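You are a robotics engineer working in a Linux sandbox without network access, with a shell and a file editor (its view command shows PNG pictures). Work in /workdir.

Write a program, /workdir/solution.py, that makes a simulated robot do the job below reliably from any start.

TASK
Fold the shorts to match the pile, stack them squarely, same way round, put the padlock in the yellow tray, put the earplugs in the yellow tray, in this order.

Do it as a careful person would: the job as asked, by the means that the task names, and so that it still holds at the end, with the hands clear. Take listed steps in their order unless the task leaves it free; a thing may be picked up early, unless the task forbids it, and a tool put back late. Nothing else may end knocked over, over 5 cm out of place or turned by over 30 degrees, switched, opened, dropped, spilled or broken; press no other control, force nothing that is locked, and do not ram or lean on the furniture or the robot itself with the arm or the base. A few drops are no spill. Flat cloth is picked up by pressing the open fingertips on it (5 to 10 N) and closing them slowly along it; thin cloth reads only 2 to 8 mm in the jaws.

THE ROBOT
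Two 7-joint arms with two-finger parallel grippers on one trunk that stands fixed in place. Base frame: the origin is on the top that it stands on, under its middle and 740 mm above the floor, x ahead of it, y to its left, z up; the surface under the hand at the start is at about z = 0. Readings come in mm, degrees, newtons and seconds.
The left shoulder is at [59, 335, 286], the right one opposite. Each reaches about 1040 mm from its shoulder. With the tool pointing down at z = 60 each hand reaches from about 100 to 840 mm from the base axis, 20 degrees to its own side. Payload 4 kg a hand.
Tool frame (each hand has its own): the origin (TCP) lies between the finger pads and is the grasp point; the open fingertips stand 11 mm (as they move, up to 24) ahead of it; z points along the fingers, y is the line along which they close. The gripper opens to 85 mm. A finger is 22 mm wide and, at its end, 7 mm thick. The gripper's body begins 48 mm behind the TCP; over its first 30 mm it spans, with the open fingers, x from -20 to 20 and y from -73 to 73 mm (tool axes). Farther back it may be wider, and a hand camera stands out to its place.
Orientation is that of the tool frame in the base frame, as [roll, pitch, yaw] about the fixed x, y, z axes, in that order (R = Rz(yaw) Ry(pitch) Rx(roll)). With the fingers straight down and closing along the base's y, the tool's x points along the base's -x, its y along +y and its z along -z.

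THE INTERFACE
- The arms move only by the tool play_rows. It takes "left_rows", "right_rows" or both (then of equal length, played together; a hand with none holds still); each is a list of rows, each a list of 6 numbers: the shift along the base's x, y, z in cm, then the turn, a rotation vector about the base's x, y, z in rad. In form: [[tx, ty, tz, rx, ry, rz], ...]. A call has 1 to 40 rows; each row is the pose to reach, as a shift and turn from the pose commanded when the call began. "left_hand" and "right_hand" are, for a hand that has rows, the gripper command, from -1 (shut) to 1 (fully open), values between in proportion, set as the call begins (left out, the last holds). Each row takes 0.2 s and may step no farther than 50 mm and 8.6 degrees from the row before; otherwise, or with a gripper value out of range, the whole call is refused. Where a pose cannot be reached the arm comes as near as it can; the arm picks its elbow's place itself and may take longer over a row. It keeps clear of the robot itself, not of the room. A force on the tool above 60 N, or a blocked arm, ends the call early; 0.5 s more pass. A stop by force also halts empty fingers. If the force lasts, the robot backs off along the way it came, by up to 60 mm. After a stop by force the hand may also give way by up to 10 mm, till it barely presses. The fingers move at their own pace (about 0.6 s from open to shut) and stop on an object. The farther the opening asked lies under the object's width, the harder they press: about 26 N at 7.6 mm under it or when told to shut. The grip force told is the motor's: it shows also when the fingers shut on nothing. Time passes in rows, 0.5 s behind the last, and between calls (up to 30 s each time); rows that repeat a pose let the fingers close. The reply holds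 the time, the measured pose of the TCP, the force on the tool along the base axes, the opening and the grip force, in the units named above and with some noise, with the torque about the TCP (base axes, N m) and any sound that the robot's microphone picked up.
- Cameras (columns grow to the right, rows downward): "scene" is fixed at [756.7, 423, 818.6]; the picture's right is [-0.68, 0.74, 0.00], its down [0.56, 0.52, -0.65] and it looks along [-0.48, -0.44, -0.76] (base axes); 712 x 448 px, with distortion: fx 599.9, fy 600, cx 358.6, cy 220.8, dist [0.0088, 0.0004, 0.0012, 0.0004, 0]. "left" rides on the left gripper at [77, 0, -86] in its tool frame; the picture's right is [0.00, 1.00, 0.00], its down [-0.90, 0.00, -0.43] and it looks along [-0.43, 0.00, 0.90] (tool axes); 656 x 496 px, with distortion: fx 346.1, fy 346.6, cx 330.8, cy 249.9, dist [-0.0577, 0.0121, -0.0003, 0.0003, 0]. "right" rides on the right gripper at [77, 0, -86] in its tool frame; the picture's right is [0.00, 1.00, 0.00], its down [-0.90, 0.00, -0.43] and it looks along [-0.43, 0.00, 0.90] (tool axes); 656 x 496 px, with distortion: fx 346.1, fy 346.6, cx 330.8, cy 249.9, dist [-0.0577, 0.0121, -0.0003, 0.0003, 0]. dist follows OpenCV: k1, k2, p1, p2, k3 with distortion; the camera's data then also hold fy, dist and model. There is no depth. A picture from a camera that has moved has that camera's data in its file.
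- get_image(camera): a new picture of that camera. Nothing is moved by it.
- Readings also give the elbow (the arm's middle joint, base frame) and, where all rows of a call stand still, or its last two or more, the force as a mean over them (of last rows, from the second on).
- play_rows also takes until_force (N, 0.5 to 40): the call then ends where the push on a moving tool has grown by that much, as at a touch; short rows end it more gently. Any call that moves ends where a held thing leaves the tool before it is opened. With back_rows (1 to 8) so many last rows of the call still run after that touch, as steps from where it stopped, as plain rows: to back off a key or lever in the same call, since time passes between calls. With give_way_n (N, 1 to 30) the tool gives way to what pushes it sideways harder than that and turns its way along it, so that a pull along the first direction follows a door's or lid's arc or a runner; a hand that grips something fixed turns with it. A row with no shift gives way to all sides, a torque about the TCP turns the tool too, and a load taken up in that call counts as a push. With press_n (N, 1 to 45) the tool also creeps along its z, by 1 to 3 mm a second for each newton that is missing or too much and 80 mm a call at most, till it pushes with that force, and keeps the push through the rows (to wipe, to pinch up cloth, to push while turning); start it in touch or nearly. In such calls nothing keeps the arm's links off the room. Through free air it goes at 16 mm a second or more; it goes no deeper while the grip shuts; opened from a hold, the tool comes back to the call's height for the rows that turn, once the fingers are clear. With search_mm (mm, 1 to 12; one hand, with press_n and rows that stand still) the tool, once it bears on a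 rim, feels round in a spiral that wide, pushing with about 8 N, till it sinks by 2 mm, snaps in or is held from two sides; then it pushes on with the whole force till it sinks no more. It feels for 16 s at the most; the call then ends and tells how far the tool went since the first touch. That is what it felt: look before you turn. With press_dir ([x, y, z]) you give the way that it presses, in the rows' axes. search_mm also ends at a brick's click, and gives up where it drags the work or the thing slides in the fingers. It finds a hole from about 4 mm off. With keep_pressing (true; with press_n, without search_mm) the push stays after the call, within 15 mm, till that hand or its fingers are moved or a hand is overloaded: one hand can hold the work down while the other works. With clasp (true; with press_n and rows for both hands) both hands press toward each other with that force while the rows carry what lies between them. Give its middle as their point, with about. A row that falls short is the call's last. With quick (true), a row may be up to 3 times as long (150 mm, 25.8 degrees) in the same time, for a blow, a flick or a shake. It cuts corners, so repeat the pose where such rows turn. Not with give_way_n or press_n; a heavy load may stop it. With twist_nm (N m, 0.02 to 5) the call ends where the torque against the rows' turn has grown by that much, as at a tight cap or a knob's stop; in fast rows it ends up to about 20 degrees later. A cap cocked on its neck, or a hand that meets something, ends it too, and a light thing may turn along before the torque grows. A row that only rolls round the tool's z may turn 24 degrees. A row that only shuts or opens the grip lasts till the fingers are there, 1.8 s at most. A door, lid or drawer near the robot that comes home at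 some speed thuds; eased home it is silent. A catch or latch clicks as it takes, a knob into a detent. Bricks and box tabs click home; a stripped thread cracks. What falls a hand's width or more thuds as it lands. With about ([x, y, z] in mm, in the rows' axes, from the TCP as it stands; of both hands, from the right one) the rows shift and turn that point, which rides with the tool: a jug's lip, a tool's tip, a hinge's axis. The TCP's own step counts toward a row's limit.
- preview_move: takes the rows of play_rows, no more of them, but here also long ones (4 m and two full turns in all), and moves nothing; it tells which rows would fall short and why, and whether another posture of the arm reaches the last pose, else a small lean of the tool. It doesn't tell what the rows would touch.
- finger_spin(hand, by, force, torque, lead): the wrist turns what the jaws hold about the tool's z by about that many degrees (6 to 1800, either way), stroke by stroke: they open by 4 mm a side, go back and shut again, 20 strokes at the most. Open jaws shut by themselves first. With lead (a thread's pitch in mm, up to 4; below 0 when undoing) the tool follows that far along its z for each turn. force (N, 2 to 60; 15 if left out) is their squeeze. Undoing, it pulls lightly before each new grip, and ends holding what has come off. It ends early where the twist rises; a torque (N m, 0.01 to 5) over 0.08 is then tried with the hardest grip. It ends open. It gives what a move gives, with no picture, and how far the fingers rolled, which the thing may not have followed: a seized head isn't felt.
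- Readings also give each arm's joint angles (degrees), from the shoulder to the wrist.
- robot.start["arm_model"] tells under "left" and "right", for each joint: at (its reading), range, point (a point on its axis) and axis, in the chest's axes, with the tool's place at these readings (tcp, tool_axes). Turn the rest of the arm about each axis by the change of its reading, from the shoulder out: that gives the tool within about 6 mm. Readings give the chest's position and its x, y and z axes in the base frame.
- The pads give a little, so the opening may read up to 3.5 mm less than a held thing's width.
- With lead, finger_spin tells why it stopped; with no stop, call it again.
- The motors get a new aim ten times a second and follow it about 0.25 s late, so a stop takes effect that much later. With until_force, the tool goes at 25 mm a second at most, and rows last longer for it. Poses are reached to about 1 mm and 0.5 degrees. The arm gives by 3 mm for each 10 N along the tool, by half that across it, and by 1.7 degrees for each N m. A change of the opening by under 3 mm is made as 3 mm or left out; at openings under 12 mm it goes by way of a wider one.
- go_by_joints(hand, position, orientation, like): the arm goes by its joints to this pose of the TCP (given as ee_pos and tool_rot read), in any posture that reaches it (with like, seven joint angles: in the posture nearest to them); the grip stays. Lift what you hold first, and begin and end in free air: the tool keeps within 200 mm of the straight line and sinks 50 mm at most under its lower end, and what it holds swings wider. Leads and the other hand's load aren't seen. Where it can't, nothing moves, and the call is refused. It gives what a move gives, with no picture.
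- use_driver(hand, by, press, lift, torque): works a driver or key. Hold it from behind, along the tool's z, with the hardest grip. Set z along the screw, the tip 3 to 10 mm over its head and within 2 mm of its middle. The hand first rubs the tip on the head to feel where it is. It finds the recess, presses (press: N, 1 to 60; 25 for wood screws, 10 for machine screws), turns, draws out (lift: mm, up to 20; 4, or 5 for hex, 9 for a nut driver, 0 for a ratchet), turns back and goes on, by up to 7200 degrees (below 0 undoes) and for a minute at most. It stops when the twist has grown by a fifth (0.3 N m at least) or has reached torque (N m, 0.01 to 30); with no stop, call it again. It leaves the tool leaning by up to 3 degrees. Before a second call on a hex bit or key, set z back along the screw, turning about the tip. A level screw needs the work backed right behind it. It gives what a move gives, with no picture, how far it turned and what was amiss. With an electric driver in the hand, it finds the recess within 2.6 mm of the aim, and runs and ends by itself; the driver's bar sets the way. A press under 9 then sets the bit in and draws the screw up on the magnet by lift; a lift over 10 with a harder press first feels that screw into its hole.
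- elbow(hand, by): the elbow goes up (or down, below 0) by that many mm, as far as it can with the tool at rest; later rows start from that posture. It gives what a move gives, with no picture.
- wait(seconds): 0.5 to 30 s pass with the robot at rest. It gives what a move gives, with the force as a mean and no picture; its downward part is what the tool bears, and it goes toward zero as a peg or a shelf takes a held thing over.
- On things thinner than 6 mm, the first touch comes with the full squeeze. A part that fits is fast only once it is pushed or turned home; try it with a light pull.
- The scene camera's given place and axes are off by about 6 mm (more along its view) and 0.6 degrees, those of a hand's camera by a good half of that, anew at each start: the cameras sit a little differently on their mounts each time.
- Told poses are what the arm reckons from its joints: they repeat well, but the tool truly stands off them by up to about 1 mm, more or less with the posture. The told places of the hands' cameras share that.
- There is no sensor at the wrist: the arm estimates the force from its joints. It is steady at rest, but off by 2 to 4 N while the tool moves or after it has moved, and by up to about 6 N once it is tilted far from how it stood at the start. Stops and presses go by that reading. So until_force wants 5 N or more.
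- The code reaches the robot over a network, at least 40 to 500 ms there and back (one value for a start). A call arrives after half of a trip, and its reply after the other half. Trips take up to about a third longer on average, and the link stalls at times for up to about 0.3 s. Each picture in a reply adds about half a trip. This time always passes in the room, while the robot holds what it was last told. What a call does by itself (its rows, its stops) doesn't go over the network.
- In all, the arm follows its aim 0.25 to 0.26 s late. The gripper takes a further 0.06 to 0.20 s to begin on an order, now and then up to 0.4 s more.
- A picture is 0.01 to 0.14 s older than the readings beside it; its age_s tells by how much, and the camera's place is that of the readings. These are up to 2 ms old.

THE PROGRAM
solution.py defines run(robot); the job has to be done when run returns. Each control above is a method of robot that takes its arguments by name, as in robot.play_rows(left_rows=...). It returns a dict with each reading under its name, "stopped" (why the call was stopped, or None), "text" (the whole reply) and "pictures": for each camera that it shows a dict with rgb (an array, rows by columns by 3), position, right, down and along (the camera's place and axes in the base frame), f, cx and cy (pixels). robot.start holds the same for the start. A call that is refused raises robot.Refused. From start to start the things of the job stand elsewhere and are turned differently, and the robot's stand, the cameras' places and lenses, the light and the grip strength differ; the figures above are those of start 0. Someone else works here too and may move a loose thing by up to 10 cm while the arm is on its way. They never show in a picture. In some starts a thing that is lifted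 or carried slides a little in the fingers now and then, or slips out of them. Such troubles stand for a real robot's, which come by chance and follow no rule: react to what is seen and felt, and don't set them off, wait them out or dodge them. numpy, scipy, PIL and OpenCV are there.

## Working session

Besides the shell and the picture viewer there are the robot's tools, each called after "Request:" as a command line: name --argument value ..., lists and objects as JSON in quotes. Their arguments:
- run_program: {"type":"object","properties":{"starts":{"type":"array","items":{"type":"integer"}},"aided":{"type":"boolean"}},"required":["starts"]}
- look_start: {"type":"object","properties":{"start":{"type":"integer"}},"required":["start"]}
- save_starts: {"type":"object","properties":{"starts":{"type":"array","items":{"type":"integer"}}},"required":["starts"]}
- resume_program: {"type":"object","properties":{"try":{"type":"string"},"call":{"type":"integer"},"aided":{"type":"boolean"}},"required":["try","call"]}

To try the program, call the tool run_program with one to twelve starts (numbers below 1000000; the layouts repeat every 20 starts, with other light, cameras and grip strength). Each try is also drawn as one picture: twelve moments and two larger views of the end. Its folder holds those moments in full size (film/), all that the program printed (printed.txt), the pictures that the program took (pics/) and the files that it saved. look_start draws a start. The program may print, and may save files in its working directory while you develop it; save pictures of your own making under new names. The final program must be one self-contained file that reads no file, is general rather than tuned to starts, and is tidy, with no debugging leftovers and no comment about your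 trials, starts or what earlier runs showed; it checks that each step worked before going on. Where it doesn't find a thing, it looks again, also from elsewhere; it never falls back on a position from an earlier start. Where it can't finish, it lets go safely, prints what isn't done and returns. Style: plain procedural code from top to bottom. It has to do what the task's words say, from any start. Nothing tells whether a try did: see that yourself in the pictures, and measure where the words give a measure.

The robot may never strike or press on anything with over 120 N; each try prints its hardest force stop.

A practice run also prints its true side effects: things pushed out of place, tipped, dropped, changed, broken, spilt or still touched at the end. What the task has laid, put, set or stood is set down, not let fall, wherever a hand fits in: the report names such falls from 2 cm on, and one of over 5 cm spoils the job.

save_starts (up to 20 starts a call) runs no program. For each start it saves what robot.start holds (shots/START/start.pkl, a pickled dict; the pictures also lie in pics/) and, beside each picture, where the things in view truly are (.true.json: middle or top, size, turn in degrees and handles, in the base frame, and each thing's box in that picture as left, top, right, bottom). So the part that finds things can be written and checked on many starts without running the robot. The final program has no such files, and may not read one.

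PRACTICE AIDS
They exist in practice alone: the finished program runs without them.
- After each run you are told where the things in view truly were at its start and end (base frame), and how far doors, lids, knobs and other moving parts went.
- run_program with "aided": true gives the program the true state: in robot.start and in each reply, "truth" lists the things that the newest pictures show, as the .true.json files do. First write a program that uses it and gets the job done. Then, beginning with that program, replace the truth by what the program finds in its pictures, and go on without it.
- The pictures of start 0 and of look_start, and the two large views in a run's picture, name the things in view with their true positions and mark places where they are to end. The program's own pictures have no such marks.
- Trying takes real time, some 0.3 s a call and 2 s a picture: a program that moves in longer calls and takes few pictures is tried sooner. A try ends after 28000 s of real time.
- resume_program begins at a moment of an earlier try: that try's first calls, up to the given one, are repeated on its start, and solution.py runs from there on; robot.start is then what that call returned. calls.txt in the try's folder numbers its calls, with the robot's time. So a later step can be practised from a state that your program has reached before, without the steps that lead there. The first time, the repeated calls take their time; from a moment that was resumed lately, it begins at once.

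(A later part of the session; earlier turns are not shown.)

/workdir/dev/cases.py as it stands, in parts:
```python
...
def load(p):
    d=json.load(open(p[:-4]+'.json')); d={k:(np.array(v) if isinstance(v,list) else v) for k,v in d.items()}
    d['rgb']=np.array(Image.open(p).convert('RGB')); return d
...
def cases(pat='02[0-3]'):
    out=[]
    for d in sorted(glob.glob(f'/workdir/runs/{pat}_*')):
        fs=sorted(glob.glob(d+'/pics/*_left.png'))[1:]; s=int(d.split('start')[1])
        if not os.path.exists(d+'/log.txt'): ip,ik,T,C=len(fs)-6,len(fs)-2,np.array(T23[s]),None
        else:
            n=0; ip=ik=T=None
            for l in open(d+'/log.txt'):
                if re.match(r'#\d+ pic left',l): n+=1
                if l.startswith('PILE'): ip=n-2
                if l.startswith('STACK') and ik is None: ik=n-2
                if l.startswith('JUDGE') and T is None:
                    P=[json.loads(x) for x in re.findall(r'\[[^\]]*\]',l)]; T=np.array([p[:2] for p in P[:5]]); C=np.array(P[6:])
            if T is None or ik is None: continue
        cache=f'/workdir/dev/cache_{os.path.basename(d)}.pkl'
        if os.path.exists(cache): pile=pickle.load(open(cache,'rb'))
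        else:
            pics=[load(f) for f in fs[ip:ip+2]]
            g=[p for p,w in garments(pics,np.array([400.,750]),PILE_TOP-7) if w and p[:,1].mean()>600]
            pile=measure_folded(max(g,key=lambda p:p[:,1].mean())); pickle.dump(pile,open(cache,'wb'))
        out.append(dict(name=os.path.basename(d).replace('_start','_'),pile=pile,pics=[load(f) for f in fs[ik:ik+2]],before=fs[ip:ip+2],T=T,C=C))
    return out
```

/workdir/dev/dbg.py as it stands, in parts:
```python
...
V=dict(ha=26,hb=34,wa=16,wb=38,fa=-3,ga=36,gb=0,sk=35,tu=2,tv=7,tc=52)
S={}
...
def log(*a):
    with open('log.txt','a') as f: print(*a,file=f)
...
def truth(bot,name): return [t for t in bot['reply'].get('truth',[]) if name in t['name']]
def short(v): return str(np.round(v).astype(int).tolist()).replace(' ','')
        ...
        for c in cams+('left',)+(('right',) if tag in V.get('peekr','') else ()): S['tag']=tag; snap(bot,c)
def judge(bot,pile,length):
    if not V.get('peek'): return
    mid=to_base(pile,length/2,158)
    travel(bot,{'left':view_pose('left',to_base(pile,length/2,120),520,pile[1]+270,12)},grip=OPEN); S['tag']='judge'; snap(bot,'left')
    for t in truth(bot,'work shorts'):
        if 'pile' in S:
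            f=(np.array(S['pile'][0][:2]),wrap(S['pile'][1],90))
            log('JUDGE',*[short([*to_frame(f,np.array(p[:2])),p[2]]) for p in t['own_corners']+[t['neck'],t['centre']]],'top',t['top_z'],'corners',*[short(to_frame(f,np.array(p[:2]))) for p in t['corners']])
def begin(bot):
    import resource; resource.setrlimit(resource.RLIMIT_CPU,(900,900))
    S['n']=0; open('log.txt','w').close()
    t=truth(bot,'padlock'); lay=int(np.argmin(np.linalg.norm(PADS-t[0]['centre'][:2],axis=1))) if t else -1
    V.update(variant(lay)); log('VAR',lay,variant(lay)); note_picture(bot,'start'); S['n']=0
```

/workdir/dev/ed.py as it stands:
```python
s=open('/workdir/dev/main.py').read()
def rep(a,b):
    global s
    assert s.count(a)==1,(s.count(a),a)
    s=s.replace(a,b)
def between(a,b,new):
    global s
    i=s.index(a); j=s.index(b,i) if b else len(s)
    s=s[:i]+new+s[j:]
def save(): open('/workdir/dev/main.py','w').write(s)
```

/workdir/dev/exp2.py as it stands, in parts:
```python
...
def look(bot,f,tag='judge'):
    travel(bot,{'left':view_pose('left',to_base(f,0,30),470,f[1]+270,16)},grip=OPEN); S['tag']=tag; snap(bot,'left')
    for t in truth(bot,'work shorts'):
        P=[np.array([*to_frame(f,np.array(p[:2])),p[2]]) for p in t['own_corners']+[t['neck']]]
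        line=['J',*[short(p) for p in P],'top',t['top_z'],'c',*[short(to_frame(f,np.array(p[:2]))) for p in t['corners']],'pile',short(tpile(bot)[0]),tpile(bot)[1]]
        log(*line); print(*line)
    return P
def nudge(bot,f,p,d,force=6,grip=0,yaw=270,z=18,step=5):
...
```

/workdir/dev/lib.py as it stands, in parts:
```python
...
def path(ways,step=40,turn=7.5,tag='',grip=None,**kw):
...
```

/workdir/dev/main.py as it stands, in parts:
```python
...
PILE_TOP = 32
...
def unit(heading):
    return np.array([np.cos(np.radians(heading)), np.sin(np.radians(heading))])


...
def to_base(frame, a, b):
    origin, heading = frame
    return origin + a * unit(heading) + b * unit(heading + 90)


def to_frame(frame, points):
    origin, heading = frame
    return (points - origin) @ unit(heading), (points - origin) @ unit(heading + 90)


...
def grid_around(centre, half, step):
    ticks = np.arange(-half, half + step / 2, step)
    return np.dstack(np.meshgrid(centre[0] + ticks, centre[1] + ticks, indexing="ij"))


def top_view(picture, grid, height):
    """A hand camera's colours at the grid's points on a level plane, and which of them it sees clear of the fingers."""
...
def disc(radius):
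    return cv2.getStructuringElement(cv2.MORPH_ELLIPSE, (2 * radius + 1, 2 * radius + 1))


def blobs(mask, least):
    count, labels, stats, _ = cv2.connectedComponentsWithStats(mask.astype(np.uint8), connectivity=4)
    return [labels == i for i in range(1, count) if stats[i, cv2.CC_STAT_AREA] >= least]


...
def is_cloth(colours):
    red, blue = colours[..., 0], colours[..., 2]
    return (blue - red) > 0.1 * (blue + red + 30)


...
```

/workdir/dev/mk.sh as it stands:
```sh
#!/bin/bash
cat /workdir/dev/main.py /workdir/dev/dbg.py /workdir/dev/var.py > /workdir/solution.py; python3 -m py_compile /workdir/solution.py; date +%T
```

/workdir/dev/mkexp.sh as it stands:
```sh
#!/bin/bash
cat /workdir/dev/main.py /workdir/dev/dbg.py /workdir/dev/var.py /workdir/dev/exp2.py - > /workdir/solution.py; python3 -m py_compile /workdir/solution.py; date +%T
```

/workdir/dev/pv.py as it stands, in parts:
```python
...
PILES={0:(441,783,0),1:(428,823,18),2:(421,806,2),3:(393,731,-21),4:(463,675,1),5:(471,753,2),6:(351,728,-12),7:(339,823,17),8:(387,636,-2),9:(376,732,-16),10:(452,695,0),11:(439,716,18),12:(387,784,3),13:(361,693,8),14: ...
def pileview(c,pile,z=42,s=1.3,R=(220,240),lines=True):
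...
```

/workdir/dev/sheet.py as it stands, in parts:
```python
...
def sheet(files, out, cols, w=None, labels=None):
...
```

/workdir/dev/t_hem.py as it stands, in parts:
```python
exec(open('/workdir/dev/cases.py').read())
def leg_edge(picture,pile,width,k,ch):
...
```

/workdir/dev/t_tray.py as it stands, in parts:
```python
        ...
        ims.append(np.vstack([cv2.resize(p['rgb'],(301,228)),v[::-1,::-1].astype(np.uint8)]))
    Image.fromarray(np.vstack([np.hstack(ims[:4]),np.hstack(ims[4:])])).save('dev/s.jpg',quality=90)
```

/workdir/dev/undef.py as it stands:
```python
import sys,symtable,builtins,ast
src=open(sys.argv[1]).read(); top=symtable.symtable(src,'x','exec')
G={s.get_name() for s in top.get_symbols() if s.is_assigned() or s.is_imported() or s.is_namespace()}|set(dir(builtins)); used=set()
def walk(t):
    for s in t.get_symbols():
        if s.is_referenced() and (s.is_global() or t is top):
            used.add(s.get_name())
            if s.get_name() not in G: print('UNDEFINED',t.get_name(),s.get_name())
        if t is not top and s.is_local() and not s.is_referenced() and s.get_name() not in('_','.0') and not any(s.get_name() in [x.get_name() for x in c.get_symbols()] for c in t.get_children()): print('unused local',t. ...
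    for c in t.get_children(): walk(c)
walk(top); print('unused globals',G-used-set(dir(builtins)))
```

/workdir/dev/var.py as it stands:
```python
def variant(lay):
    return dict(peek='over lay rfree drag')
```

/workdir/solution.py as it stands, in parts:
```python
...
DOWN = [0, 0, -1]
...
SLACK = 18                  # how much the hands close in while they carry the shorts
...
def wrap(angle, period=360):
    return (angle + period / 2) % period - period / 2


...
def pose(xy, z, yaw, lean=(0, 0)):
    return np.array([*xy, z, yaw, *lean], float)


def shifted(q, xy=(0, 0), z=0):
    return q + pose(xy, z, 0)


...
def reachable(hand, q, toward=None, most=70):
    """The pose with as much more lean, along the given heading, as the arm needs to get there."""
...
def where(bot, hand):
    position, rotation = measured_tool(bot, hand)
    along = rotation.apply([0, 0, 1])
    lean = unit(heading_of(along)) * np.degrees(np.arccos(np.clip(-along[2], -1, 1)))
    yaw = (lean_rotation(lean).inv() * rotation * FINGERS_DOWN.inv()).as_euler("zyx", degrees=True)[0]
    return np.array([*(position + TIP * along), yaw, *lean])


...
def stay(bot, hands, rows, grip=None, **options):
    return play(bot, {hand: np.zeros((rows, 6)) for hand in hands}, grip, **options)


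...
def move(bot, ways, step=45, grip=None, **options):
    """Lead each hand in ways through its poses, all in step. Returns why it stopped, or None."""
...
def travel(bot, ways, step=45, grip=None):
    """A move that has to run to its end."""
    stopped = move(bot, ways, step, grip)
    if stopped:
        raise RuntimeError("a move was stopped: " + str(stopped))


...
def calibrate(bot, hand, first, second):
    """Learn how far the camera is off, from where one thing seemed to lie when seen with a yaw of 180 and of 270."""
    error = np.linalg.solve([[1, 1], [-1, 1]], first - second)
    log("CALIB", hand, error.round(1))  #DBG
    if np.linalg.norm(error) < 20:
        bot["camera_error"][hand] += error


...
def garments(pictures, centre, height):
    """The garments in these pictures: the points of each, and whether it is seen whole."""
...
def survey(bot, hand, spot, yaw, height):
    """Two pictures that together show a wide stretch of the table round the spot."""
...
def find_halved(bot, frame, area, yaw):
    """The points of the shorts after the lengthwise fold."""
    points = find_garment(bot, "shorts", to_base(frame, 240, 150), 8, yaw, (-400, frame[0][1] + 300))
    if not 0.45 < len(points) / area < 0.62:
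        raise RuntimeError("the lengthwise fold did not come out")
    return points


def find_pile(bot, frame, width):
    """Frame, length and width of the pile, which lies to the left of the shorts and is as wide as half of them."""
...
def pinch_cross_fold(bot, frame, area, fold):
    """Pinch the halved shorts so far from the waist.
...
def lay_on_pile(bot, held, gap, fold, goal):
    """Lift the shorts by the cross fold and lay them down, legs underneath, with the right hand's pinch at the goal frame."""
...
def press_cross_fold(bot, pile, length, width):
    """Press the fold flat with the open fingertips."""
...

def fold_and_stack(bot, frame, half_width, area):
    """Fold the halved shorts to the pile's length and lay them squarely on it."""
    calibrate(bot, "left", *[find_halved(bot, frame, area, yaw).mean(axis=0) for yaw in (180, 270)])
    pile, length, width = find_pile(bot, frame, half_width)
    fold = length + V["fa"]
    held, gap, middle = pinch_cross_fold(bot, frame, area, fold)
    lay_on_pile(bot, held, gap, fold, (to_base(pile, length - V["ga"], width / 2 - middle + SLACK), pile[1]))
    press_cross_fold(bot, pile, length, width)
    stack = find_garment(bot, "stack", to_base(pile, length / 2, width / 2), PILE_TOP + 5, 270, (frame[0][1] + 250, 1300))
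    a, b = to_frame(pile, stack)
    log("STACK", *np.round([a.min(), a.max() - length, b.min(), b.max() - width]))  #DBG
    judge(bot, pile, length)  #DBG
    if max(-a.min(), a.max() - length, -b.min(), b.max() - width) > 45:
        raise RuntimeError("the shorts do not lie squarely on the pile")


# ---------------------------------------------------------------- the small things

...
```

```bash
cd /workdir && cat > dev/t_neck.py <<'EOF'
exec(open('/workdir/dev/cases.py').read())
def lit_part(picture,frame,a,b,z,k,ch=1):
    grid = grid_around(to_base(frame,a,b), 55, 1)
    colours, seen = top_view(picture, grid, z)
    cloth = is_cloth(colours)
    lit = cloth & (colours[..., ch] > k * np.median(colours[cloth][:, ch]))
    lit = cv2.morphologyEx(lit.astype(np.uint8),cv2.MORPH_OPEN,disc(3))>0
    return to_frame(frame, grid[max(blobs(lit,100),key=np.sum)])
ims=[];R=[]
for c in cases():
    pile,length,width=c['pile']; T=c['T']
    a,b=np.meshgrid(np.arange(-35,90),np.arange(70,-35,-1))
    grid=pile[0]+a[...,None]*unit(pile[1])+b[...,None]*unit(pile[1]+90)
    col,seen=top_view(c['pics'][1],grid,PILE_TOP+12)
    im=np.clip(col*150/np.median(col[10:30,70:100,2]),0,255).astype('u1'); im[~seen]//=2; im=cv2.resize(im,None,fx=1.5,fy=1.5)
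    f=lambda p:(int((p[0]+35)*1.5),int((70-p[1])*1.5))
    t=T[4]+[length/2,width/2]
    cv2.circle(im,f(t),2,(255,0,0),-1)
    r=[]
    for k in (.75,.8,.85,.9):
        A,B=lit_part(c['pics'][1],pile,25,25,PILE_TOP+12,k); i=np.argmin(A+B); e=np.array([A[i],B[i]]); r+=list(e-t)
        if k==.85: cv2.circle(im,f(e),2,(0,255,0),-1)
    R.append(r)
    cv2.putText(im,c['name'],(2,12),0,.45,(255,0,0),1); ims.append(im)
while len(ims)%8: ims.append(ims[0]*0)
Image.fromarray(np.vstack([np.hstack(ims[i:i+8]) for i in range(0,len(ims),8)])).save('dev/s.jpg',quality=92)
R=np.array(R); print(R.mean(0).round(1),R.std(0).round(1),R.min(0).round(),R.max(0).round(),sep='\n')
EOF
python3 dev/t_neck.py
```

```text
[0.3 0.1 0.3 0.1 0.3 0.1 0.3 0.1]
[4.3 3.2 4.3 3.2 4.3 3.2 4.3 3.2]
[-23.  -8. -23.  -8. -23.  -8. -23.  -8.]
[ 6. 10.  6. 10.  6. 10.  6. 10.]
```

View /workdir/dev/s.jpg

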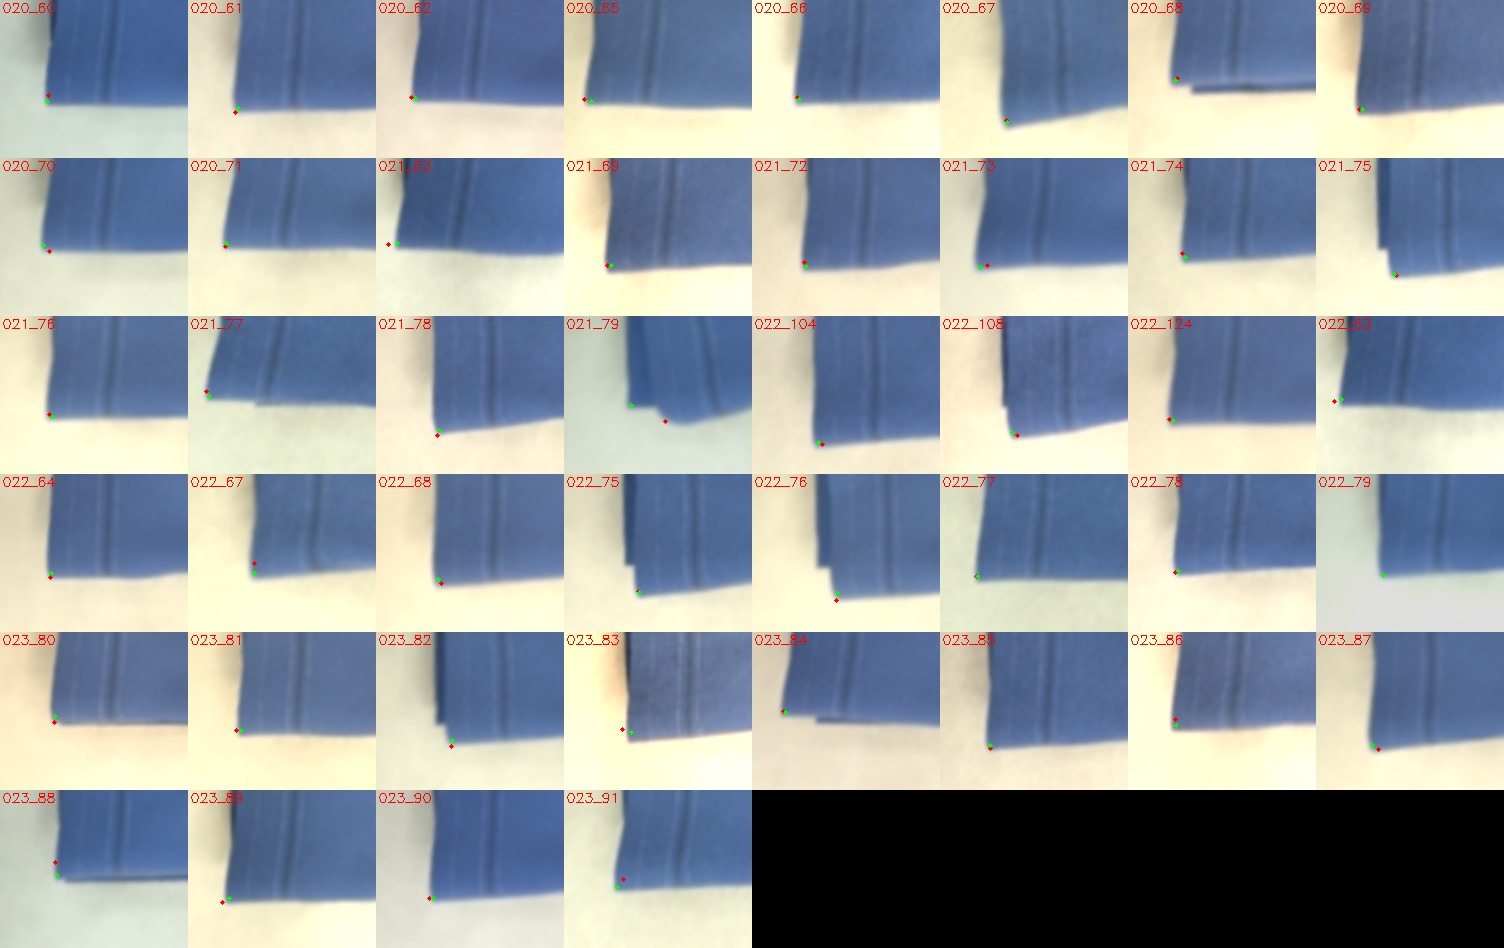

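```bash
cd /workdir && cat > dev/pv3.py <<'EOF'
import sys; sys.path.insert(0,'/workdir/dev')
from pv import *
import re
ims=[];lab=[]
for d in sorted(glob.glob(f'/workdir/runs/{sys.argv[1]}*')):
    L=[l for l in open(d+'/log.txt') if l.startswith('J ')]; m=re.search(r'pile \[(\d+),(\d+)\] (\S+)',L[0]); p=[float(x) for x in m.groups()]
    for i,f in enumerate(sorted(glob.glob(d+'/pics/*_left.png'))[-len(L):]):
        ims.append(pileview(load(f),p,s=.9,R=(190,195))); lab.append(d[-2:]+' '+str(i))
sheet(ims,'/workdir/dev/s.jpg',4,labels=lab)
EOF
dev/mkexp.sh <<'EOF'
def exp(bot,f):
    look(bot,f)
    for p,d,k in (((-40,112),(0,35),dict(z=8)),((-100,-100),(0,-20),{}),((-100,-100),(25,0),{}),((-100,-100),(-25,0),{}),((-100,-100),(0,25),{}),((-40,125),(0,-35),dict(z=8)),((-100,-90),(20,-20),dict(grip=85,yaw=180,z=8))):
        nudge(bot,f,p,d,**k); look(bot,f)
EOF
```

```text
06:47:57
```

Request:
resume_program --try "023_start86" --call 57 --aided true

```text
start 86: the program ran to its end; ended at 217 s after 45 calls; force stops 0; side effects: none; picture: runs/025_start86/film.png
truly, at the start (base frame, mm): blue work shorts middle [372.0, 195.0, 3.0], its own corners (two of the hem, then the upper outer ends) [[610.0, -122.0, 7.0], [610.0, 512.0, 7.0], [130.0, 393.0, 7.0], [131.0, 0.0, 11.0]], the middle of its top edge [130.0, 195.0, 2.0], 100% lying open; padlock middle [532.0, -194.0, 9.0], turned 55.0 degrees; issue tray top [380.0, -195.0, 4.0], turned 90.0 degrees; earplugs middle [611.0, -229.0, 10.0], turned 0.0 degrees; yellow tray middle [380.0, -195.0, 13.0], turned 90.0 degrees
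truly, at the end (base frame, mm): blue work shorts middle [357.0, 706.0, 42.0], its own corners (two of the hem, then the upper outer ends) [[319.0, 873.0, 34.0], [302.0, 869.0, 31.0], [228.0, 794.0, 34.0], [224.0, 778.0, 55.0]], the middle of its top edge [188.0, 603.0, 41.0], 30% lying open; padlock middle [532.0, -194.0, 9.0], turned 55.0 degrees; issue tray top [380.0, -195.0, 4.0], turned 90.0 degrees; earplugs middle [611.0, -229.0, 10.0], turned 0.0 degrees; folded blue shorts middle [352.0, 728.0, 24.0], turned 78.0 degrees; folded blue shorts middle [358.0, 732.0, 8.0], turned 76.0 degrees; yellow tray middle [380.0, -195.0, 13.0], turned 90.0 degrees
J [-63,133,33] [-77,139,31] [-135,38,33] [-126,41,53] [-139,-143,50] top 68.0 c [-140,-146] [122,-149] [135,116] [-77,139] pile [352,728] -12.0
nudge (-40, 112) (0, 35) 6 0 270 z 38.0 37.0 went [0,34] [0.1, -1.6, 5.8]
J [-62,135,33] [-75,149,28] [-135,40,33] [-126,44,53] [-140,-140,50] top 68.0 c [-140,-143] [121,-148] [137,116] [-75,149] pile [352,728] -12.0
nudge (-100, -100) (0, -20) 6 0 270 z 39.5 39.0 went [0,-17] [-1.1, 5.1, 6.7]
J [-62,135,33] [-76,149,28] [-135,40,33] [-133,26,54] [-139,-153,42] top 69.0 c [-139,-153] [122,-148] [134,116] [-76,149] pile [352,728] -12.0
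nudge (-100, -100) (25, 0) 6 0 270 z 45.0 41.3 went [25,0] [-1.1, -0.1, 2.7]
J [-62,134,33] [-75,149,28] [-134,40,34] [-132,25,54] [-136,-154,43] top 69.0 c [-136,-154] [122,-148] [135,117] [-75,149] pile [352,728] -12.0
nudge (-100, -100) (-25, 0) 6 0 270 z 44.5 38.9 went [-24,1] [3.1, 0.0, 4.5]
J [-62,135,33] [-76,149,28] [-135,40,33] [-139,28,52] [-140,-153,39] top 68.0 c [-140,-153] [121,-149] [132,116] [-76,149] pile [352,728] -12.0
nudge (-100, -100) (0, 25) 6 0 270 z 45.1 39.7 went [0,25] [0.0, -1.0, 5.3]
J [-62,135,33] [-75,149,28] [-135,41,33] [-137,32,52] [-140,-149,45] top 68.0 c [-140,-149] [120,-149] [133,116] [-75,149] pile [352,728] -12.0
nudge (-40, 125) (0, -35) 6 0 270 z 37.4 37.3 went [0,-33] [-0.4, 2.2, 3.8]
J [-62,135,34] [-78,128,30] [-135,41,33] [-136,31,52] [-140,-149,45] top 68.0 c [-140,-149] [120,-149] [133,116] [-78,128] pile [352,728] -12.0
nudge (-100, -90) (20, -20) 6 85 180 z 32.8 27.9 went [20,-19] [-1.2, 0.6, 3.2]
J [-62,135,34] [-78,128,31] [-135,39,34] [-136,22,55] [-134,-156,41] top 68.0 c [-134,-156] [121,-149] [133,116] [-78,128] pile [352,728] -12.0
```

```bash
cd /workdir && python3 dev/pv3.py 025
```

```text
(no output)
```

View /workdir/dev/s.jpg

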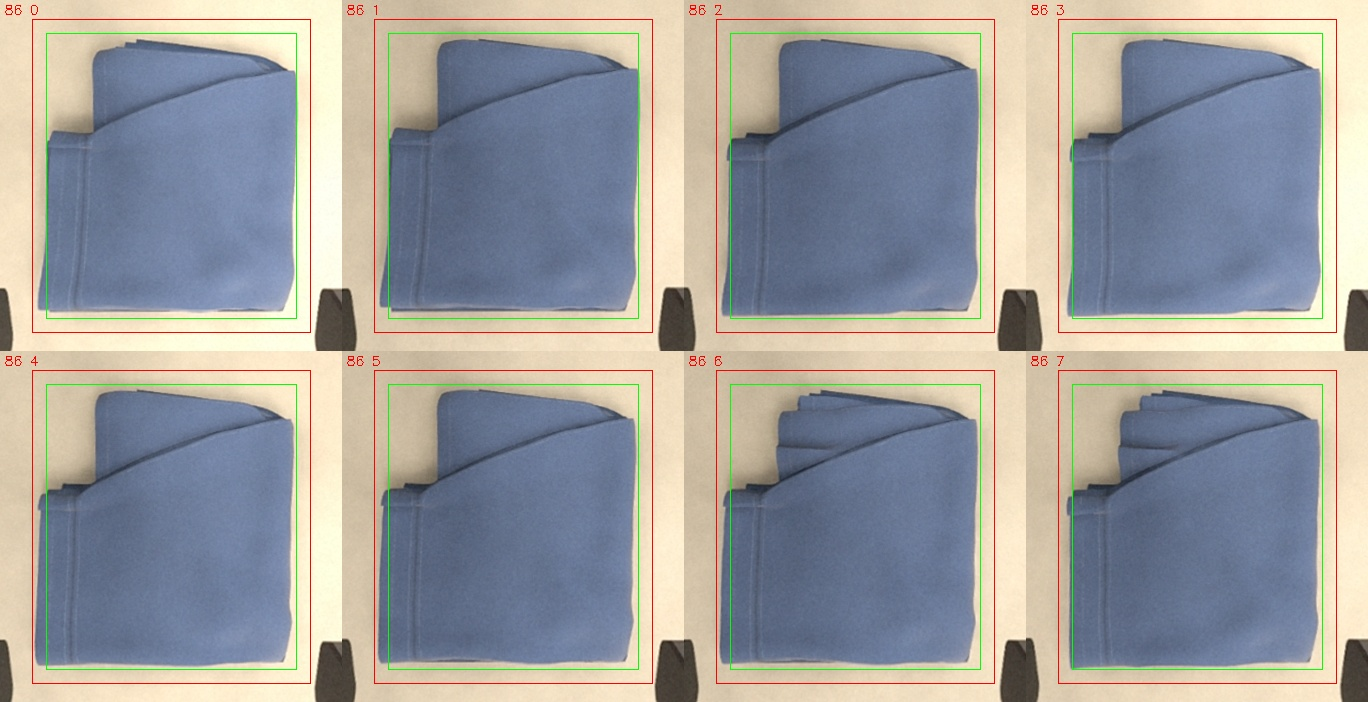

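```bash
cd /workdir && python3 - <<'EOF'
exec(open('dev/ed.py').read())
between('def fold_and_stack(','# ---------------------------------------------------------------- the small things','''def measure_stack(bot, pile, length, width):
    """In the pile's frame: the waist's right corner, the upper leg's left edge, and the most that sticks out."""
    middle = to_base(pile, length / 2, width / 2)
    pictures = survey(bot, "left", middle, 270, 450)
    found = [points for points, _ in garments(pictures, middle, PILE_TOP + 12)]
    if not found:
        raise RuntimeError("could not see the stack")
    a, b = to_frame(pile, max(found, key=len))
    corner = np.argmin(a + b)
    # where the pile shows beside the leg, it is in the leg's shade
    grid = grid_around(to_base(pile, 85, width - 20), 50, 1)
    colours = top_view(pictures[0], grid, PILE_TOP)[0]
    cloth, green = is_cloth(colours), colours[..., 1]
    lit = cloth & (green > 0.8 * np.median(green[cloth]))
    lit = cv2.morphologyEx(lit.astype(np.uint8), cv2.MORPH_OPEN, disc(3)) > 0
    leg = to_frame(pile, grid[lit])[1].max(initial=0)
    log("STACK", *np.round([a.min(), a.max() - length, b.min(), b.max() - width]), "corner", np.round([a[corner], b[corner]]), "leg", round(leg - width))  #DBG
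    judge(bot)  #DBG
    return (a[corner], b[corner]), leg, max(-a.min(), a.max() - length, -b.min(), b.max() - width)


def strokes_needed(corner, leg, length, width):
    """Spots and ways of the strokes that bring leg and waist to the pile's edges. They pull the cloth where they can."""
    a, b = corner
    strokes = []
    if not -4 < leg - width < 14:
        strokes.append(((95, leg - 28), (0, np.clip(leg, width + 3, width + 9) - leg)))
    if not -13 < b < 6:
        strokes.append(((35, 55 if b > 0 else 140), (0, np.clip(b, -6, -1) - b)))
    if not -14 < a < 14:
        strokes.append(((35 if a > 0 else length - 60, 45), (np.clip(a, -4, 4) - a, 0)))
    return strokes


def stroke(bot, pile, spot, way):
    """Slide the top layer at the spot with the fingertips. They go twice the way, as the cloth follows them by half."""
    on = reachable("left", pose(to_base(pile, *spot), PILE_TOP + 12, pile[1] + 270))
    slide = to_base((0, pile[1]), *np.clip(2 * np.array(way), -35, 35))
    log("STROKE", np.round(spot), np.round(way))  #DBG
    travel(bot, {"left": [reachable("left", shifted(on, z=60)), on]}, step=35, grip=V["sg"])
    stay(bot, ["left"], 6, press_n=7, press_dir=DOWN)
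    move(bot, {"left": shifted(where(bot, "left"), slide)}, step=5, press_n=7, press_dir=DOWN)
    travel(bot, {"left": reachable("left", shifted(where(bot, "left"), z=60))}, step=20)


def square_up(bot, pile, length, width):
    """Look at the stack and stroke its top layers into line with the pile."""
    corner, leg, overhang = measure_stack(bot, pile, length, width)
    for _ in range(3):
        strokes = strokes_needed(corner, leg, length, width)
        if not strokes or overhang > 50 or leg < width - 60:
            break
        for spot, way in strokes:
            stroke(bot, pile, spot, way)
        corner, leg, overhang = measure_stack(bot, pile, length, width)
    if max(overhang, width - leg) > 35:
        raise RuntimeError("the shorts do not lie squarely on the pile")


def fold_and_stack(bot, frame, half_width, area):
    """Fold the halved shorts to the pile's length and lay them squarely on it."""
    calibrate(bot, "left", *[find_halved(bot, frame, area, yaw).mean(axis=0) for yaw in (180, 270)])
    pile, length, width = find_pile(bot, frame, half_width)
    fold = length + V["fa"]
    held, gap, middle = pinch_cross_fold(bot, frame, area, fold)
    lay_on_pile(bot, held, gap, fold, (to_base(pile, length - V["ga"], width / 2 - middle + SLACK), pile[1]))
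    press_cross_fold(bot, pile, length, width)
    square_up(bot, pile, length, width)


''')
save()
d=open('dev/dbg.py').read()
i=d.index('def judge('); j=d.index('def begin(')
d=d[:i]+'''def judge(bot):
    for t in truth(bot,'work shorts'):
        if 'pile' in S:
            f=(np.array(S['pile'][0][:2]),wrap(S['pile'][1],90))
            log('JUDGE',*[short([*to_frame(f,np.array(p[:2])),p[2]]) for p in t['own_corners']+[t['neck'],t['centre']]],'top',t['top_z'],'corners',*[short(to_frame(f,np.array(p[:2]))) for p in t['corners']])
'''+d[j:]
d=d.replace('tc=52)','tc=52,sg=20)')
open('dev/dbg.py','w').write(d)
open('dev/var.py','w').write("def variant(lay):\n    return dict(peek='',clothonly=1)\n")
EOF
cat > dev/sq.py <<'EOF'
# strokes and their effect; sheet of first and last stack views
import sys,re,json; sys.path.insert(0,'/workdir/dev')
from pv import *
ims=[];lab=[]
for d in sorted(glob.glob(f'/workdir/runs/{sys.argv[1]}_*'),key=lambda d:int(d.split('start')[1])):
    s=int(d.split('start')[1]); print(s,open(d+'/printed.txt').read().strip()[:150]); n=0; idx=[]; p=PILES[s%20]; line=''
    fs=sorted(glob.glob(d+'/pics/*_left.png'))[1:]
    for l in open(d+'/log.txt'):
        if re.match(r'#\d+ pic left',l): n+=1
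        if 'TPILE' in l:
            m=re.findall(r'-?[\d.]+',l); p=(float(m[0]),float(m[1]),(float(m[3])+45)%90-45)
        if l.startswith('STACK'): idx.append(n-2); line='   '+re.sub(r'\.0?(?=[ \]])','',l.strip()[6:])
        if l.startswith('JUDGE'):
            P=[json.loads(x) for x in re.findall(r'\[[^\]]*\]',l)]; C=np.array(P[6:])
            print(line,'| hem',P[0][1],P[1][1],'waist',P[2][:2],P[3][:2],'neck',P[4][:2],'W',max(P[0][1],P[1][1],C[:,1].max())-min(C[:,1].min(),P[4][1]),'fold',C[:,0].max(),'top',re.search(r'top (\d+)',l).group(1)); line=''
        if l.startswith('STROKE'): print('      ',re.sub(r'\.(?=[ \]])','',l.strip()))
    if line: print(line)
    if idx: ims.append(pileview(load(fs[idx[-1]]),p,s=1.0,R=(190,195))); lab.append(str(s))
sheet(ims,'/workdir/dev/s.jpg',4,labels=lab)
EOF
dev/mk.sh; python3 dev/undef.py solution.py | grep -v "unused local"
```

```text
06:57:07
unused globals {'time', 'run'}
```

Request:
run_program --starts '[80,84,85,86,88,89,90,91,63,77,76,67]' --aided true

```text
start 80: the program ran to its end; ended at 133 s after 57 calls; force stops 0; side effects: none; picture: runs/026_start80/film.png
truly, at the start (base frame, mm): blue work shorts middle [372.0, 295.0, 3.0], its own corners (two of the hem, then the upper outer ends) [[610.0, -22.0, 7.0], [610.0, 612.0, 7.0], [130.0, 493.0, 7.0], [131.0, 100.0, 11.0]], the middle of its top edge [130.0, 295.0, 2.0], 100% lying open; padlock middle [598.0, -195.0, 9.0], turned -116.0 degrees; issue tray top [476.0, -206.0, 4.0], turned 4.0 degrees; earplugs middle [586.0, -81.0, 10.0], turned 82.0 degrees; yellow tray middle [476.0, -206.0, 13.0], turned 4.0 degrees
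truly, at the end (base frame, mm): blue work shorts middle [456.0, 761.0, 42.0], its own corners (two of the hem, then the upper outer ends) [[384.0, 916.0, 33.0], [371.0, 942.0, 24.0], [312.0, 815.0, 36.0], [316.0, 800.0, 56.0]], the middle of its top edge [317.0, 621.0, 42.0], 31% lying open; padlock middle [598.0, -195.0, 9.0], turned -116.0 degrees; issue tray top [476.0, -206.0, 4.0], turned 4.0 degrees; earplugs middle [586.0, -81.0, 10.0], turned 82.0 degrees; folded blue shorts middle [445.0, 778.0, 24.0], turned 89.0 degrees; folded blue shorts middle [450.0, 784.0, 8.0], turned 86.0 degrees

start 84: the program ran to its end; ended at 131 s after 57 calls; force stops 0; side effects: none; picture: runs/026_start84/film.png
truly, at the start (base frame, mm): blue work shorts middle [372.0, 145.0, 3.0], its own corners (two of the hem, then the upper outer ends) [[610.0, -172.0, 7.0], [610.0, 462.0, 7.0], [130.0, 343.0, 7.0], [131.0, -50.0, 11.0]], the middle of its top edge [130.0, 145.0, 2.0], 100% lying open; padlock middle [522.0, -288.0, 9.0], turned -1.0 degrees; issue tray top [380.0, -245.0, 4.0], turned 90.0 degrees; earplugs middle [591.0, -358.0, 10.0], turned 145.0 degrees; yellow tray middle [380.0, -245.0, 13.0], turned 90.0 degrees
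truly, at the end (base frame, mm): blue work shorts middle [475.0, 657.0, 41.0], its own corners (two of the hem, then the upper outer ends) [[401.0, 801.0, 33.0], [388.0, 825.0, 26.0], [317.0, 701.0, 39.0], [325.0, 690.0, 56.0]], the middle of its top edge [326.0, 513.0, 46.0], 32% lying open; padlock middle [522.0, -288.0, 9.0], turned -1.0 degrees; issue tray top [380.0, -245.0, 4.0], turned 90.0 degrees; earplugs middle [591.0, -358.0, 10.0], turned 145.0 degrees; folded blue shorts middle [464.0, 675.0, 24.0], turned 92.0 degrees; folded blue shorts middle [469.0, 681.0, 8.0], turned 89.0 degrees; yellow tray middle [380.0, -245.0, 13.0], turned 90.0 degrees

start 85: the program ran to its end; ended at 125 s after 57 calls; force stops 0; side effects: none; picture: runs/026_start85/film.png
truly, at the start (base frame, mm): blue work shorts middle [372.0, 245.0, 3.0], its own corners (two of the hem, then the upper outer ends) [[610.0, -72.0, 7.0], [610.0, 562.0, 7.0], [130.0, 443.0, 7.0], [131.0, 50.0, 11.0]], the middle of its top edge [130.0, 245.0, 2.0], 100% lying open; padlock middle [594.0, -205.0, 9.0], turned 94.0 degrees; issue tray top [380.0, -145.0, 4.0], turned 90.0 degrees; earplugs middle [500.0, -172.0, 10.0], turned 18.0 degrees; yellow tray middle [380.0, -145.0, 13.0], turned 90.0 degrees
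truly, at the end (base frame, mm): blue work shorts middle [485.0, 739.0, 41.0], its own corners (two of the hem, then the upper outer ends) [[419.0, 892.0, 33.0], [402.0, 916.0, 17.0], [335.0, 796.0, 37.0], [338.0, 774.0, 49.0]], the middle of its top edge [343.0, 599.0, 37.0], 32% lying open; padlock middle [594.0, -205.0, 9.0], turned 94.0 degrees; issue tray top [380.0, -145.0, 4.0], turned 90.0 degrees; earplugs middle [500.0, -172.0, 10.0], turned 18.0 degrees; yellow tray middle [380.0, -145.0, 13.0], turned 90.0 degrees

start 86: the program ran to its end; ended at 162 s after 73 calls; force stops 0; side effects: none; picture: runs/026_start86/film.png
truly, at the start (base frame, mm): blue work shorts middle [372.0, 195.0, 3.0], its own corners (two of the hem, then the upper outer ends) [[610.0, -122.0, 7.0], [610.0, 512.0, 7.0], [130.0, 393.0, 7.0], [131.0, 0.0, 11.0]], the middle of its top edge [130.0, 195.0, 2.0], 100% lying open; padlock middle [532.0, -194.0, 9.0], turned 55.0 degrees; issue tray top [380.0, -195.0, 4.0], turned 90.0 degrees; earplugs middle [611.0, -229.0, 10.0], turned 0.0 degrees; yellow tray middle [380.0, -195.0, 13.0], turned 90.0 degrees
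truly, at the end (base frame, mm): blue work shorts middle [356.0, 714.0, 42.0], its own corners (two of the hem, then the upper outer ends) [[325.0, 871.0, 33.0], [315.0, 898.0, 15.0], [232.0, 813.0, 34.0], [225.0, 776.0, 60.0]], the middle of its top edge [183.0, 625.0, 33.0], 31% lying open; padlock middle [532.0, -194.0, 9.0], turned 55.0 degrees; issue tray top [380.0, -195.0, 4.0], turned 90.0 degrees; earplugs middle [611.0, -229.0, 10.0], turned 0.0 degrees; folded blue shorts middle [352.0, 728.0, 24.0], turned 78.0 degrees; folded blue shorts middle [358.0, 733.0, 8.0], turned 76.0 degrees; yellow tray middle [380.0, -195.0, 13.0], turned 90.0 degrees

start 88: the program ran to its end; ended at 127 s after 65 calls; force stops 0; side effects: none; picture: runs/026_start88/film.png
truly, at the start (base frame, mm): blue work shorts middle [372.0, 95.0, 3.0], its own corners (two of the hem, then the upper outer ends) [[610.0, -222.0, 7.0], [610.0, 412.0, 7.0], [130.0, 293.0, 7.0], [131.0, -100.0, 11.0]], the middle of its top edge [130.0, 95.0, 2.0], 100% lying open; padlock middle [612.0, -283.0, 9.0], turned -137.0 degrees; issue tray top [380.0, -295.0, 4.0], turned 90.0 degrees; earplugs middle [512.0, -266.0, 10.0], turned 79.0 degrees; yellow tray middle [380.0, -295.0, 13.0], turned 90.0 degrees
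truly, at the end (base frame, mm): blue work shorts middle [400.0, 625.0, 41.0], its own corners (two of the hem, then the upper outer ends) [[345.0, 784.0, 33.0], [328.0, 804.0, 22.0], [252.0, 686.0, 38.0], [251.0, 663.0, 51.0]], the middle of its top edge [254.0, 489.0, 34.0], 31% lying open; padlock middle [612.0, -283.0, 9.0], turned -137.0 degrees; issue tray top [380.0, -295.0, 4.0], turned 90.0 degrees; earplugs middle [512.0, -266.0, 10.0], turned 79.0 degrees; folded blue shorts middle [387.0, 636.0, 24.0], turned 88.0 degrees; folded blue shorts middle [393.0, 642.0, 8.0], turned 86.0 degrees; yellow tray middle [380.0, -295.0, 13.0], turned 90.0 degrees

start 89: the program ran to its end; ended at 158 s after 65 calls; force stops 0; side effects: none; picture: runs/026_start89/film.png
truly, at the start (base frame, mm): blue work shorts middle [372.0, 195.0, 3.0], its own corners (two of the hem, then the upper outer ends) [[610.0, -122.0, 7.0], [610.0, 512.0, 7.0], [130.0, 393.0, 7.0], [131.0, 0.0, 11.0]], the middle of its top edge [130.0, 195.0, 2.0], 100% lying open; padlock middle [591.0, -268.0, 9.0], turned -6.0 degrees; issue tray top [380.0, -195.0, 4.0], turned 90.0 degrees; earplugs middle [514.0, -188.0, 10.0], turned -129.0 degrees; yellow tray middle [380.0, -195.0, 13.0], turned 90.0 degrees
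truly, at the end (base frame, mm): blue work shorts middle [382.0, 711.0, 42.0], its own corners (two of the hem, then the upper outer ends) [[363.0, 865.0, 33.0], [354.0, 904.0, 23.0], [245.0, 802.0, 25.0], [248.0, 786.0, 55.0]], the middle of its top edge [197.0, 619.0, 45.0], 32% lying open; padlock middle [591.0, -268.0, 9.0], turned -6.0 degrees; issue tray top [380.0, -195.0, 4.0], turned 90.0 degrees; earplugs middle [514.0, -188.0, 10.0], turned -129.0 degrees; folded blue shorts middle [377.0, 733.0, 24.0], turned 74.0 degrees; folded blue shorts middle [383.0, 737.0, 8.0], turned 71.0 degrees; yellow tray middle [380.0, -195.0, 13.0], turned 90.0 degrees

start 90: the program ran to its end; ended at 176 s after 73 calls; force stops 0; side effects: none; picture: runs/026_start90/film.png
truly, at the start (base frame, mm): blue work shorts middle [372.0, 195.0, 3.0], its own corners (two of the hem, then the upper outer ends) [[610.0, -122.0, 7.0], [610.0, 512.0, 7.0], [130.0, 393.0, 7.0], [131.0, 0.0, 11.0]], the middle of its top edge [130.0, 195.0, 2.0], 100% lying open; padlock middle [580.0, -224.0, 9.0], turned 19.0 degrees; issue tray top [380.0, -195.0, 4.0], turned 90.0 degrees; earplugs middle [496.0, -201.0, 10.0], turned -168.0 degrees; yellow tray middle [380.0, -195.0, 13.0], turned 90.0 degrees
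truly, at the end (base frame, mm): blue work shorts middle [457.0, 681.0, 42.0], its own corners (two of the hem, then the upper outer ends) [[387.0, 832.0, 33.0], [377.0, 857.0, 21.0], [312.0, 744.0, 37.0], [305.0, 700.0, 53.0]], the middle of its top edge [313.0, 549.0, 33.0], 31% lying open; padlock middle [580.0, -224.0, 9.0], turned 19.0 degrees; issue tray top [380.0, -195.0, 4.0], turned 90.0 degrees; earplugs middle [496.0, -201.0, 10.0], turned -168.0 degrees; folded blue shorts middle [452.0, 696.0, 24.0], turned 90.0 degrees; folded blue shorts middle [458.0, 702.0, 8.0], turned 87.0 degrees; yellow tray middle [380.0, -195.0, 13.0], turned 90.0 degrees

start 91: the program ran to its end; ended at 115 s after 56 calls; force stops 0; side effects: none; picture: runs/026_start91/film.png
truly, at the start (base frame, mm): blue work shorts middle [372.0, 195.0, 3.0], its own corners (two of the hem, then the upper outer ends) [[610.0, -122.0, 7.0], [610.0, 512.0, 7.0], [130.0, 393.0, 7.0], [131.0, 0.0, 11.0]], the middle of its top edge [130.0, 195.0, 2.0], 100% lying open; padlock middle [555.0, -269.0, 9.0], turned -85.0 degrees; issue tray top [380.0, -195.0, 4.0], turned 90.0 degrees; earplugs middle [562.0, -195.0, 10.0], turned 31.0 degrees; yellow tray middle [380.0, -195.0, 13.0], turned 90.0 degrees
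truly, at the end (base frame, mm): blue work shorts middle [457.0, 703.0, 41.0], its own corners (two of the hem, then the upper outer ends) [[346.0, 837.0, 33.0], [321.0, 839.0, 36.0], [290.0, 705.0, 37.0], [306.0, 690.0, 56.0]], the middle of its top edge [360.0, 523.0, 45.0], 32% lying open; padlock middle [555.0, -269.0, 9.0], turned -85.0 degrees; issue tray top [380.0, -195.0, 4.0], turned 90.0 degrees; earplugs middle [562.0, -195.0, 10.0], turned 31.0 degrees; folded blue shorts middle [440.0, 717.0, 24.0], turned 108.0 degrees; folded blue shorts middle [443.0, 724.0, 8.0], turned 106.0 degrees; yellow tray middle [380.0, -195.0, 13.0], turned 90.0 degrees

start 63: the program ran to its end; ended at 142 s after 56 calls; force stops 0; side effects: none; picture: runs/026_start63/film.png
truly, at the start (base frame, mm): blue work shorts middle [372.0, 195.0, 3.0], its own corners (two of the hem, then the upper outer ends) [[610.0, -122.0, 7.0], [610.0, 512.0, 7.0], [130.0, 393.0, 7.0], [131.0, 0.0, 11.0]], the middle of its top edge [130.0, 195.0, 2.0], 100% lying open; padlock middle [544.0, -240.0, 9.0], turned 69.0 degrees; issue tray top [380.0, -195.0, 4.0], turned 90.0 degrees; earplugs middle [541.0, -174.0, 10.0], turned 86.0 degrees; yellow tray middle [380.0, -195.0, 13.0], turned 90.0 degrees
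truly, at the end (base frame, mm): blue work shorts middle [397.0, 707.0, 41.0], its own corners (two of the hem, then the upper outer ends) [[398.0, 865.0, 33.0], [390.0, 897.0, 28.0], [271.0, 824.0, 39.0], [282.0, 802.0, 52.0]], the middle of its top edge [201.0, 645.0, 47.0], 33% lying open; padlock middle [544.0, -240.0, 9.0], turned 69.0 degrees; issue tray top [380.0, -195.0, 4.0], turned 90.0 degrees; earplugs middle [541.0, -174.0, 10.0], turned 86.0 degrees; folded blue shorts middle [393.0, 732.0, 24.0], turned 69.0 degrees; folded blue shorts middle [400.0, 735.0, 8.0], turned 66.0 degrees; yellow tray middle [380.0, -195.0, 13.0], turned 90.0 degrees

start 77: the program ran to its end; ended at 151 s after 65 calls; force stops 0; side effects: none; picture: runs/026_start77/film.png
truly, at the start (base frame, mm): blue work shorts middle [372.0, 195.0, 3.0], its own corners (two of the hem, then the upper outer ends) [[610.0, -122.0, 7.0], [610.0, 512.0, 7.0], [130.0, 393.0, 7.0], [131.0, 0.0, 11.0]], the middle of its top edge [130.0, 195.0, 2.0], 100% lying open; padlock middle [524.0, -198.0, 9.0], turned -12.0 degrees; issue tray top [380.0, -195.0, 4.0], turned 90.0 degrees; earplugs middle [606.0, -202.0, 10.0], turned -118.0 degrees; yellow tray middle [380.0, -195.0, 13.0], turned 90.0 degrees
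truly, at the end (base frame, mm): blue work shorts middle [456.0, 713.0, 41.0], its own corners (two of the hem, then the upper outer ends) [[348.0, 837.0, 33.0], [320.0, 848.0, 28.0], [292.0, 729.0, 38.0], [302.0, 686.0, 51.0]], the middle of its top edge [351.0, 540.0, 35.0], 32% lying open; padlock middle [524.0, -198.0, 9.0], turned -12.0 degrees; issue tray top [380.0, -195.0, 4.0], turned 90.0 degrees; earplugs middle [606.0, -202.0, 10.0], turned -118.0 degrees; folded blue shorts middle [440.0, 736.0, 8.0], turned 108.0 degrees; yellow tray middle [380.0, -195.0, 13.0], turned 90.0 degrees

start 76: the program ran to its end; ended at 163 s after 81 calls; force stops 0; side effects: none; picture: runs/026_start76/film.png
truly, at the start (base frame, mm): blue work shorts middle [372.0, 295.0, 3.0], its own corners (two of the hem, then the upper outer ends) [[610.0, -22.0, 7.0], [610.0, 612.0, 7.0], [130.0, 493.0, 7.0], [131.0, 100.0, 11.0]], the middle of its top edge [130.0, 295.0, 2.0], 100% lying open; padlock middle [524.0, -200.0, 9.0], turned -96.0 degrees; issue tray top [380.0, -95.0, 4.0], turned 90.0 degrees; earplugs middle [592.0, -117.0, 10.0], turned 100.0 degrees; yellow tray middle [380.0, -95.0, 13.0], turned 90.0 degrees
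truly, at the end (base frame, mm): blue work shorts middle [400.0, 792.0, 42.0], its own corners (two of the hem, then the upper outer ends) [[315.0, 937.0, 33.0], [297.0, 951.0, 16.0], [253.0, 819.0, 34.0], [238.0, 793.0, 50.0]], the middle of its top edge [294.0, 630.0, 35.0], 30% lying open; padlock middle [524.0, -200.0, 9.0], turned -96.0 degrees; issue tray top [380.0, -95.0, 4.0], turned 90.0 degrees; earplugs middle [592.0, -117.0, 10.0], turned 100.0 degrees; folded blue shorts middle [392.0, 809.0, 24.0], turned 98.0 degrees; folded blue shorts middle [396.0, 816.0, 8.0], turned 95.0 degrees; yellow tray middle [380.0, -95.0, 13.0], turned 90.0 degrees

start 67: the program ran to its end; ended at 138 s after 69 calls; force stops 0; side effects: none; picture: runs/026_start67/film.png
truly, at the start (base frame, mm): blue work shorts middle [372.0, 295.0, 3.0], its own corners (two of the hem, then the upper outer ends) [[610.0, -22.0, 7.0], [610.0, 612.0, 7.0], [130.0, 493.0, 7.0], [131.0, 100.0, 11.0]], the middle of its top edge [130.0, 295.0, 2.0], 100% lying open; padlock middle [563.0, -235.0, 9.0], turned 135.0 degrees; issue tray top [380.0, -95.0, 4.0], turned 90.0 degrees; earplugs middle [583.0, -116.0, 10.0], turned 100.0 degrees; yellow tray middle [380.0, -95.0, 13.0], turned 90.0 degrees
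truly, at the end (base frame, mm): blue work shorts middle [357.0, 811.0, 41.0], its own corners (two of the hem, then the upper outer ends) [[249.0, 930.0, 33.0], [229.0, 954.0, 21.0], [195.0, 818.0, 35.0], [210.0, 815.0, 56.0]], the middle of its top edge [258.0, 639.0, 44.0], 31% lying open; padlock middle [563.0, -235.0, 9.0], turned 135.0 degrees; issue tray top [380.0, -95.0, 4.0], turned 90.0 degrees; earplugs middle [583.0, -116.0, 10.0], turned 100.0 degrees; folded blue shorts middle [342.0, 831.0, 8.0], turned 105.0 degrees; yellow tray middle [380.0, -95.0, 13.0], turned 90.0 degrees
```

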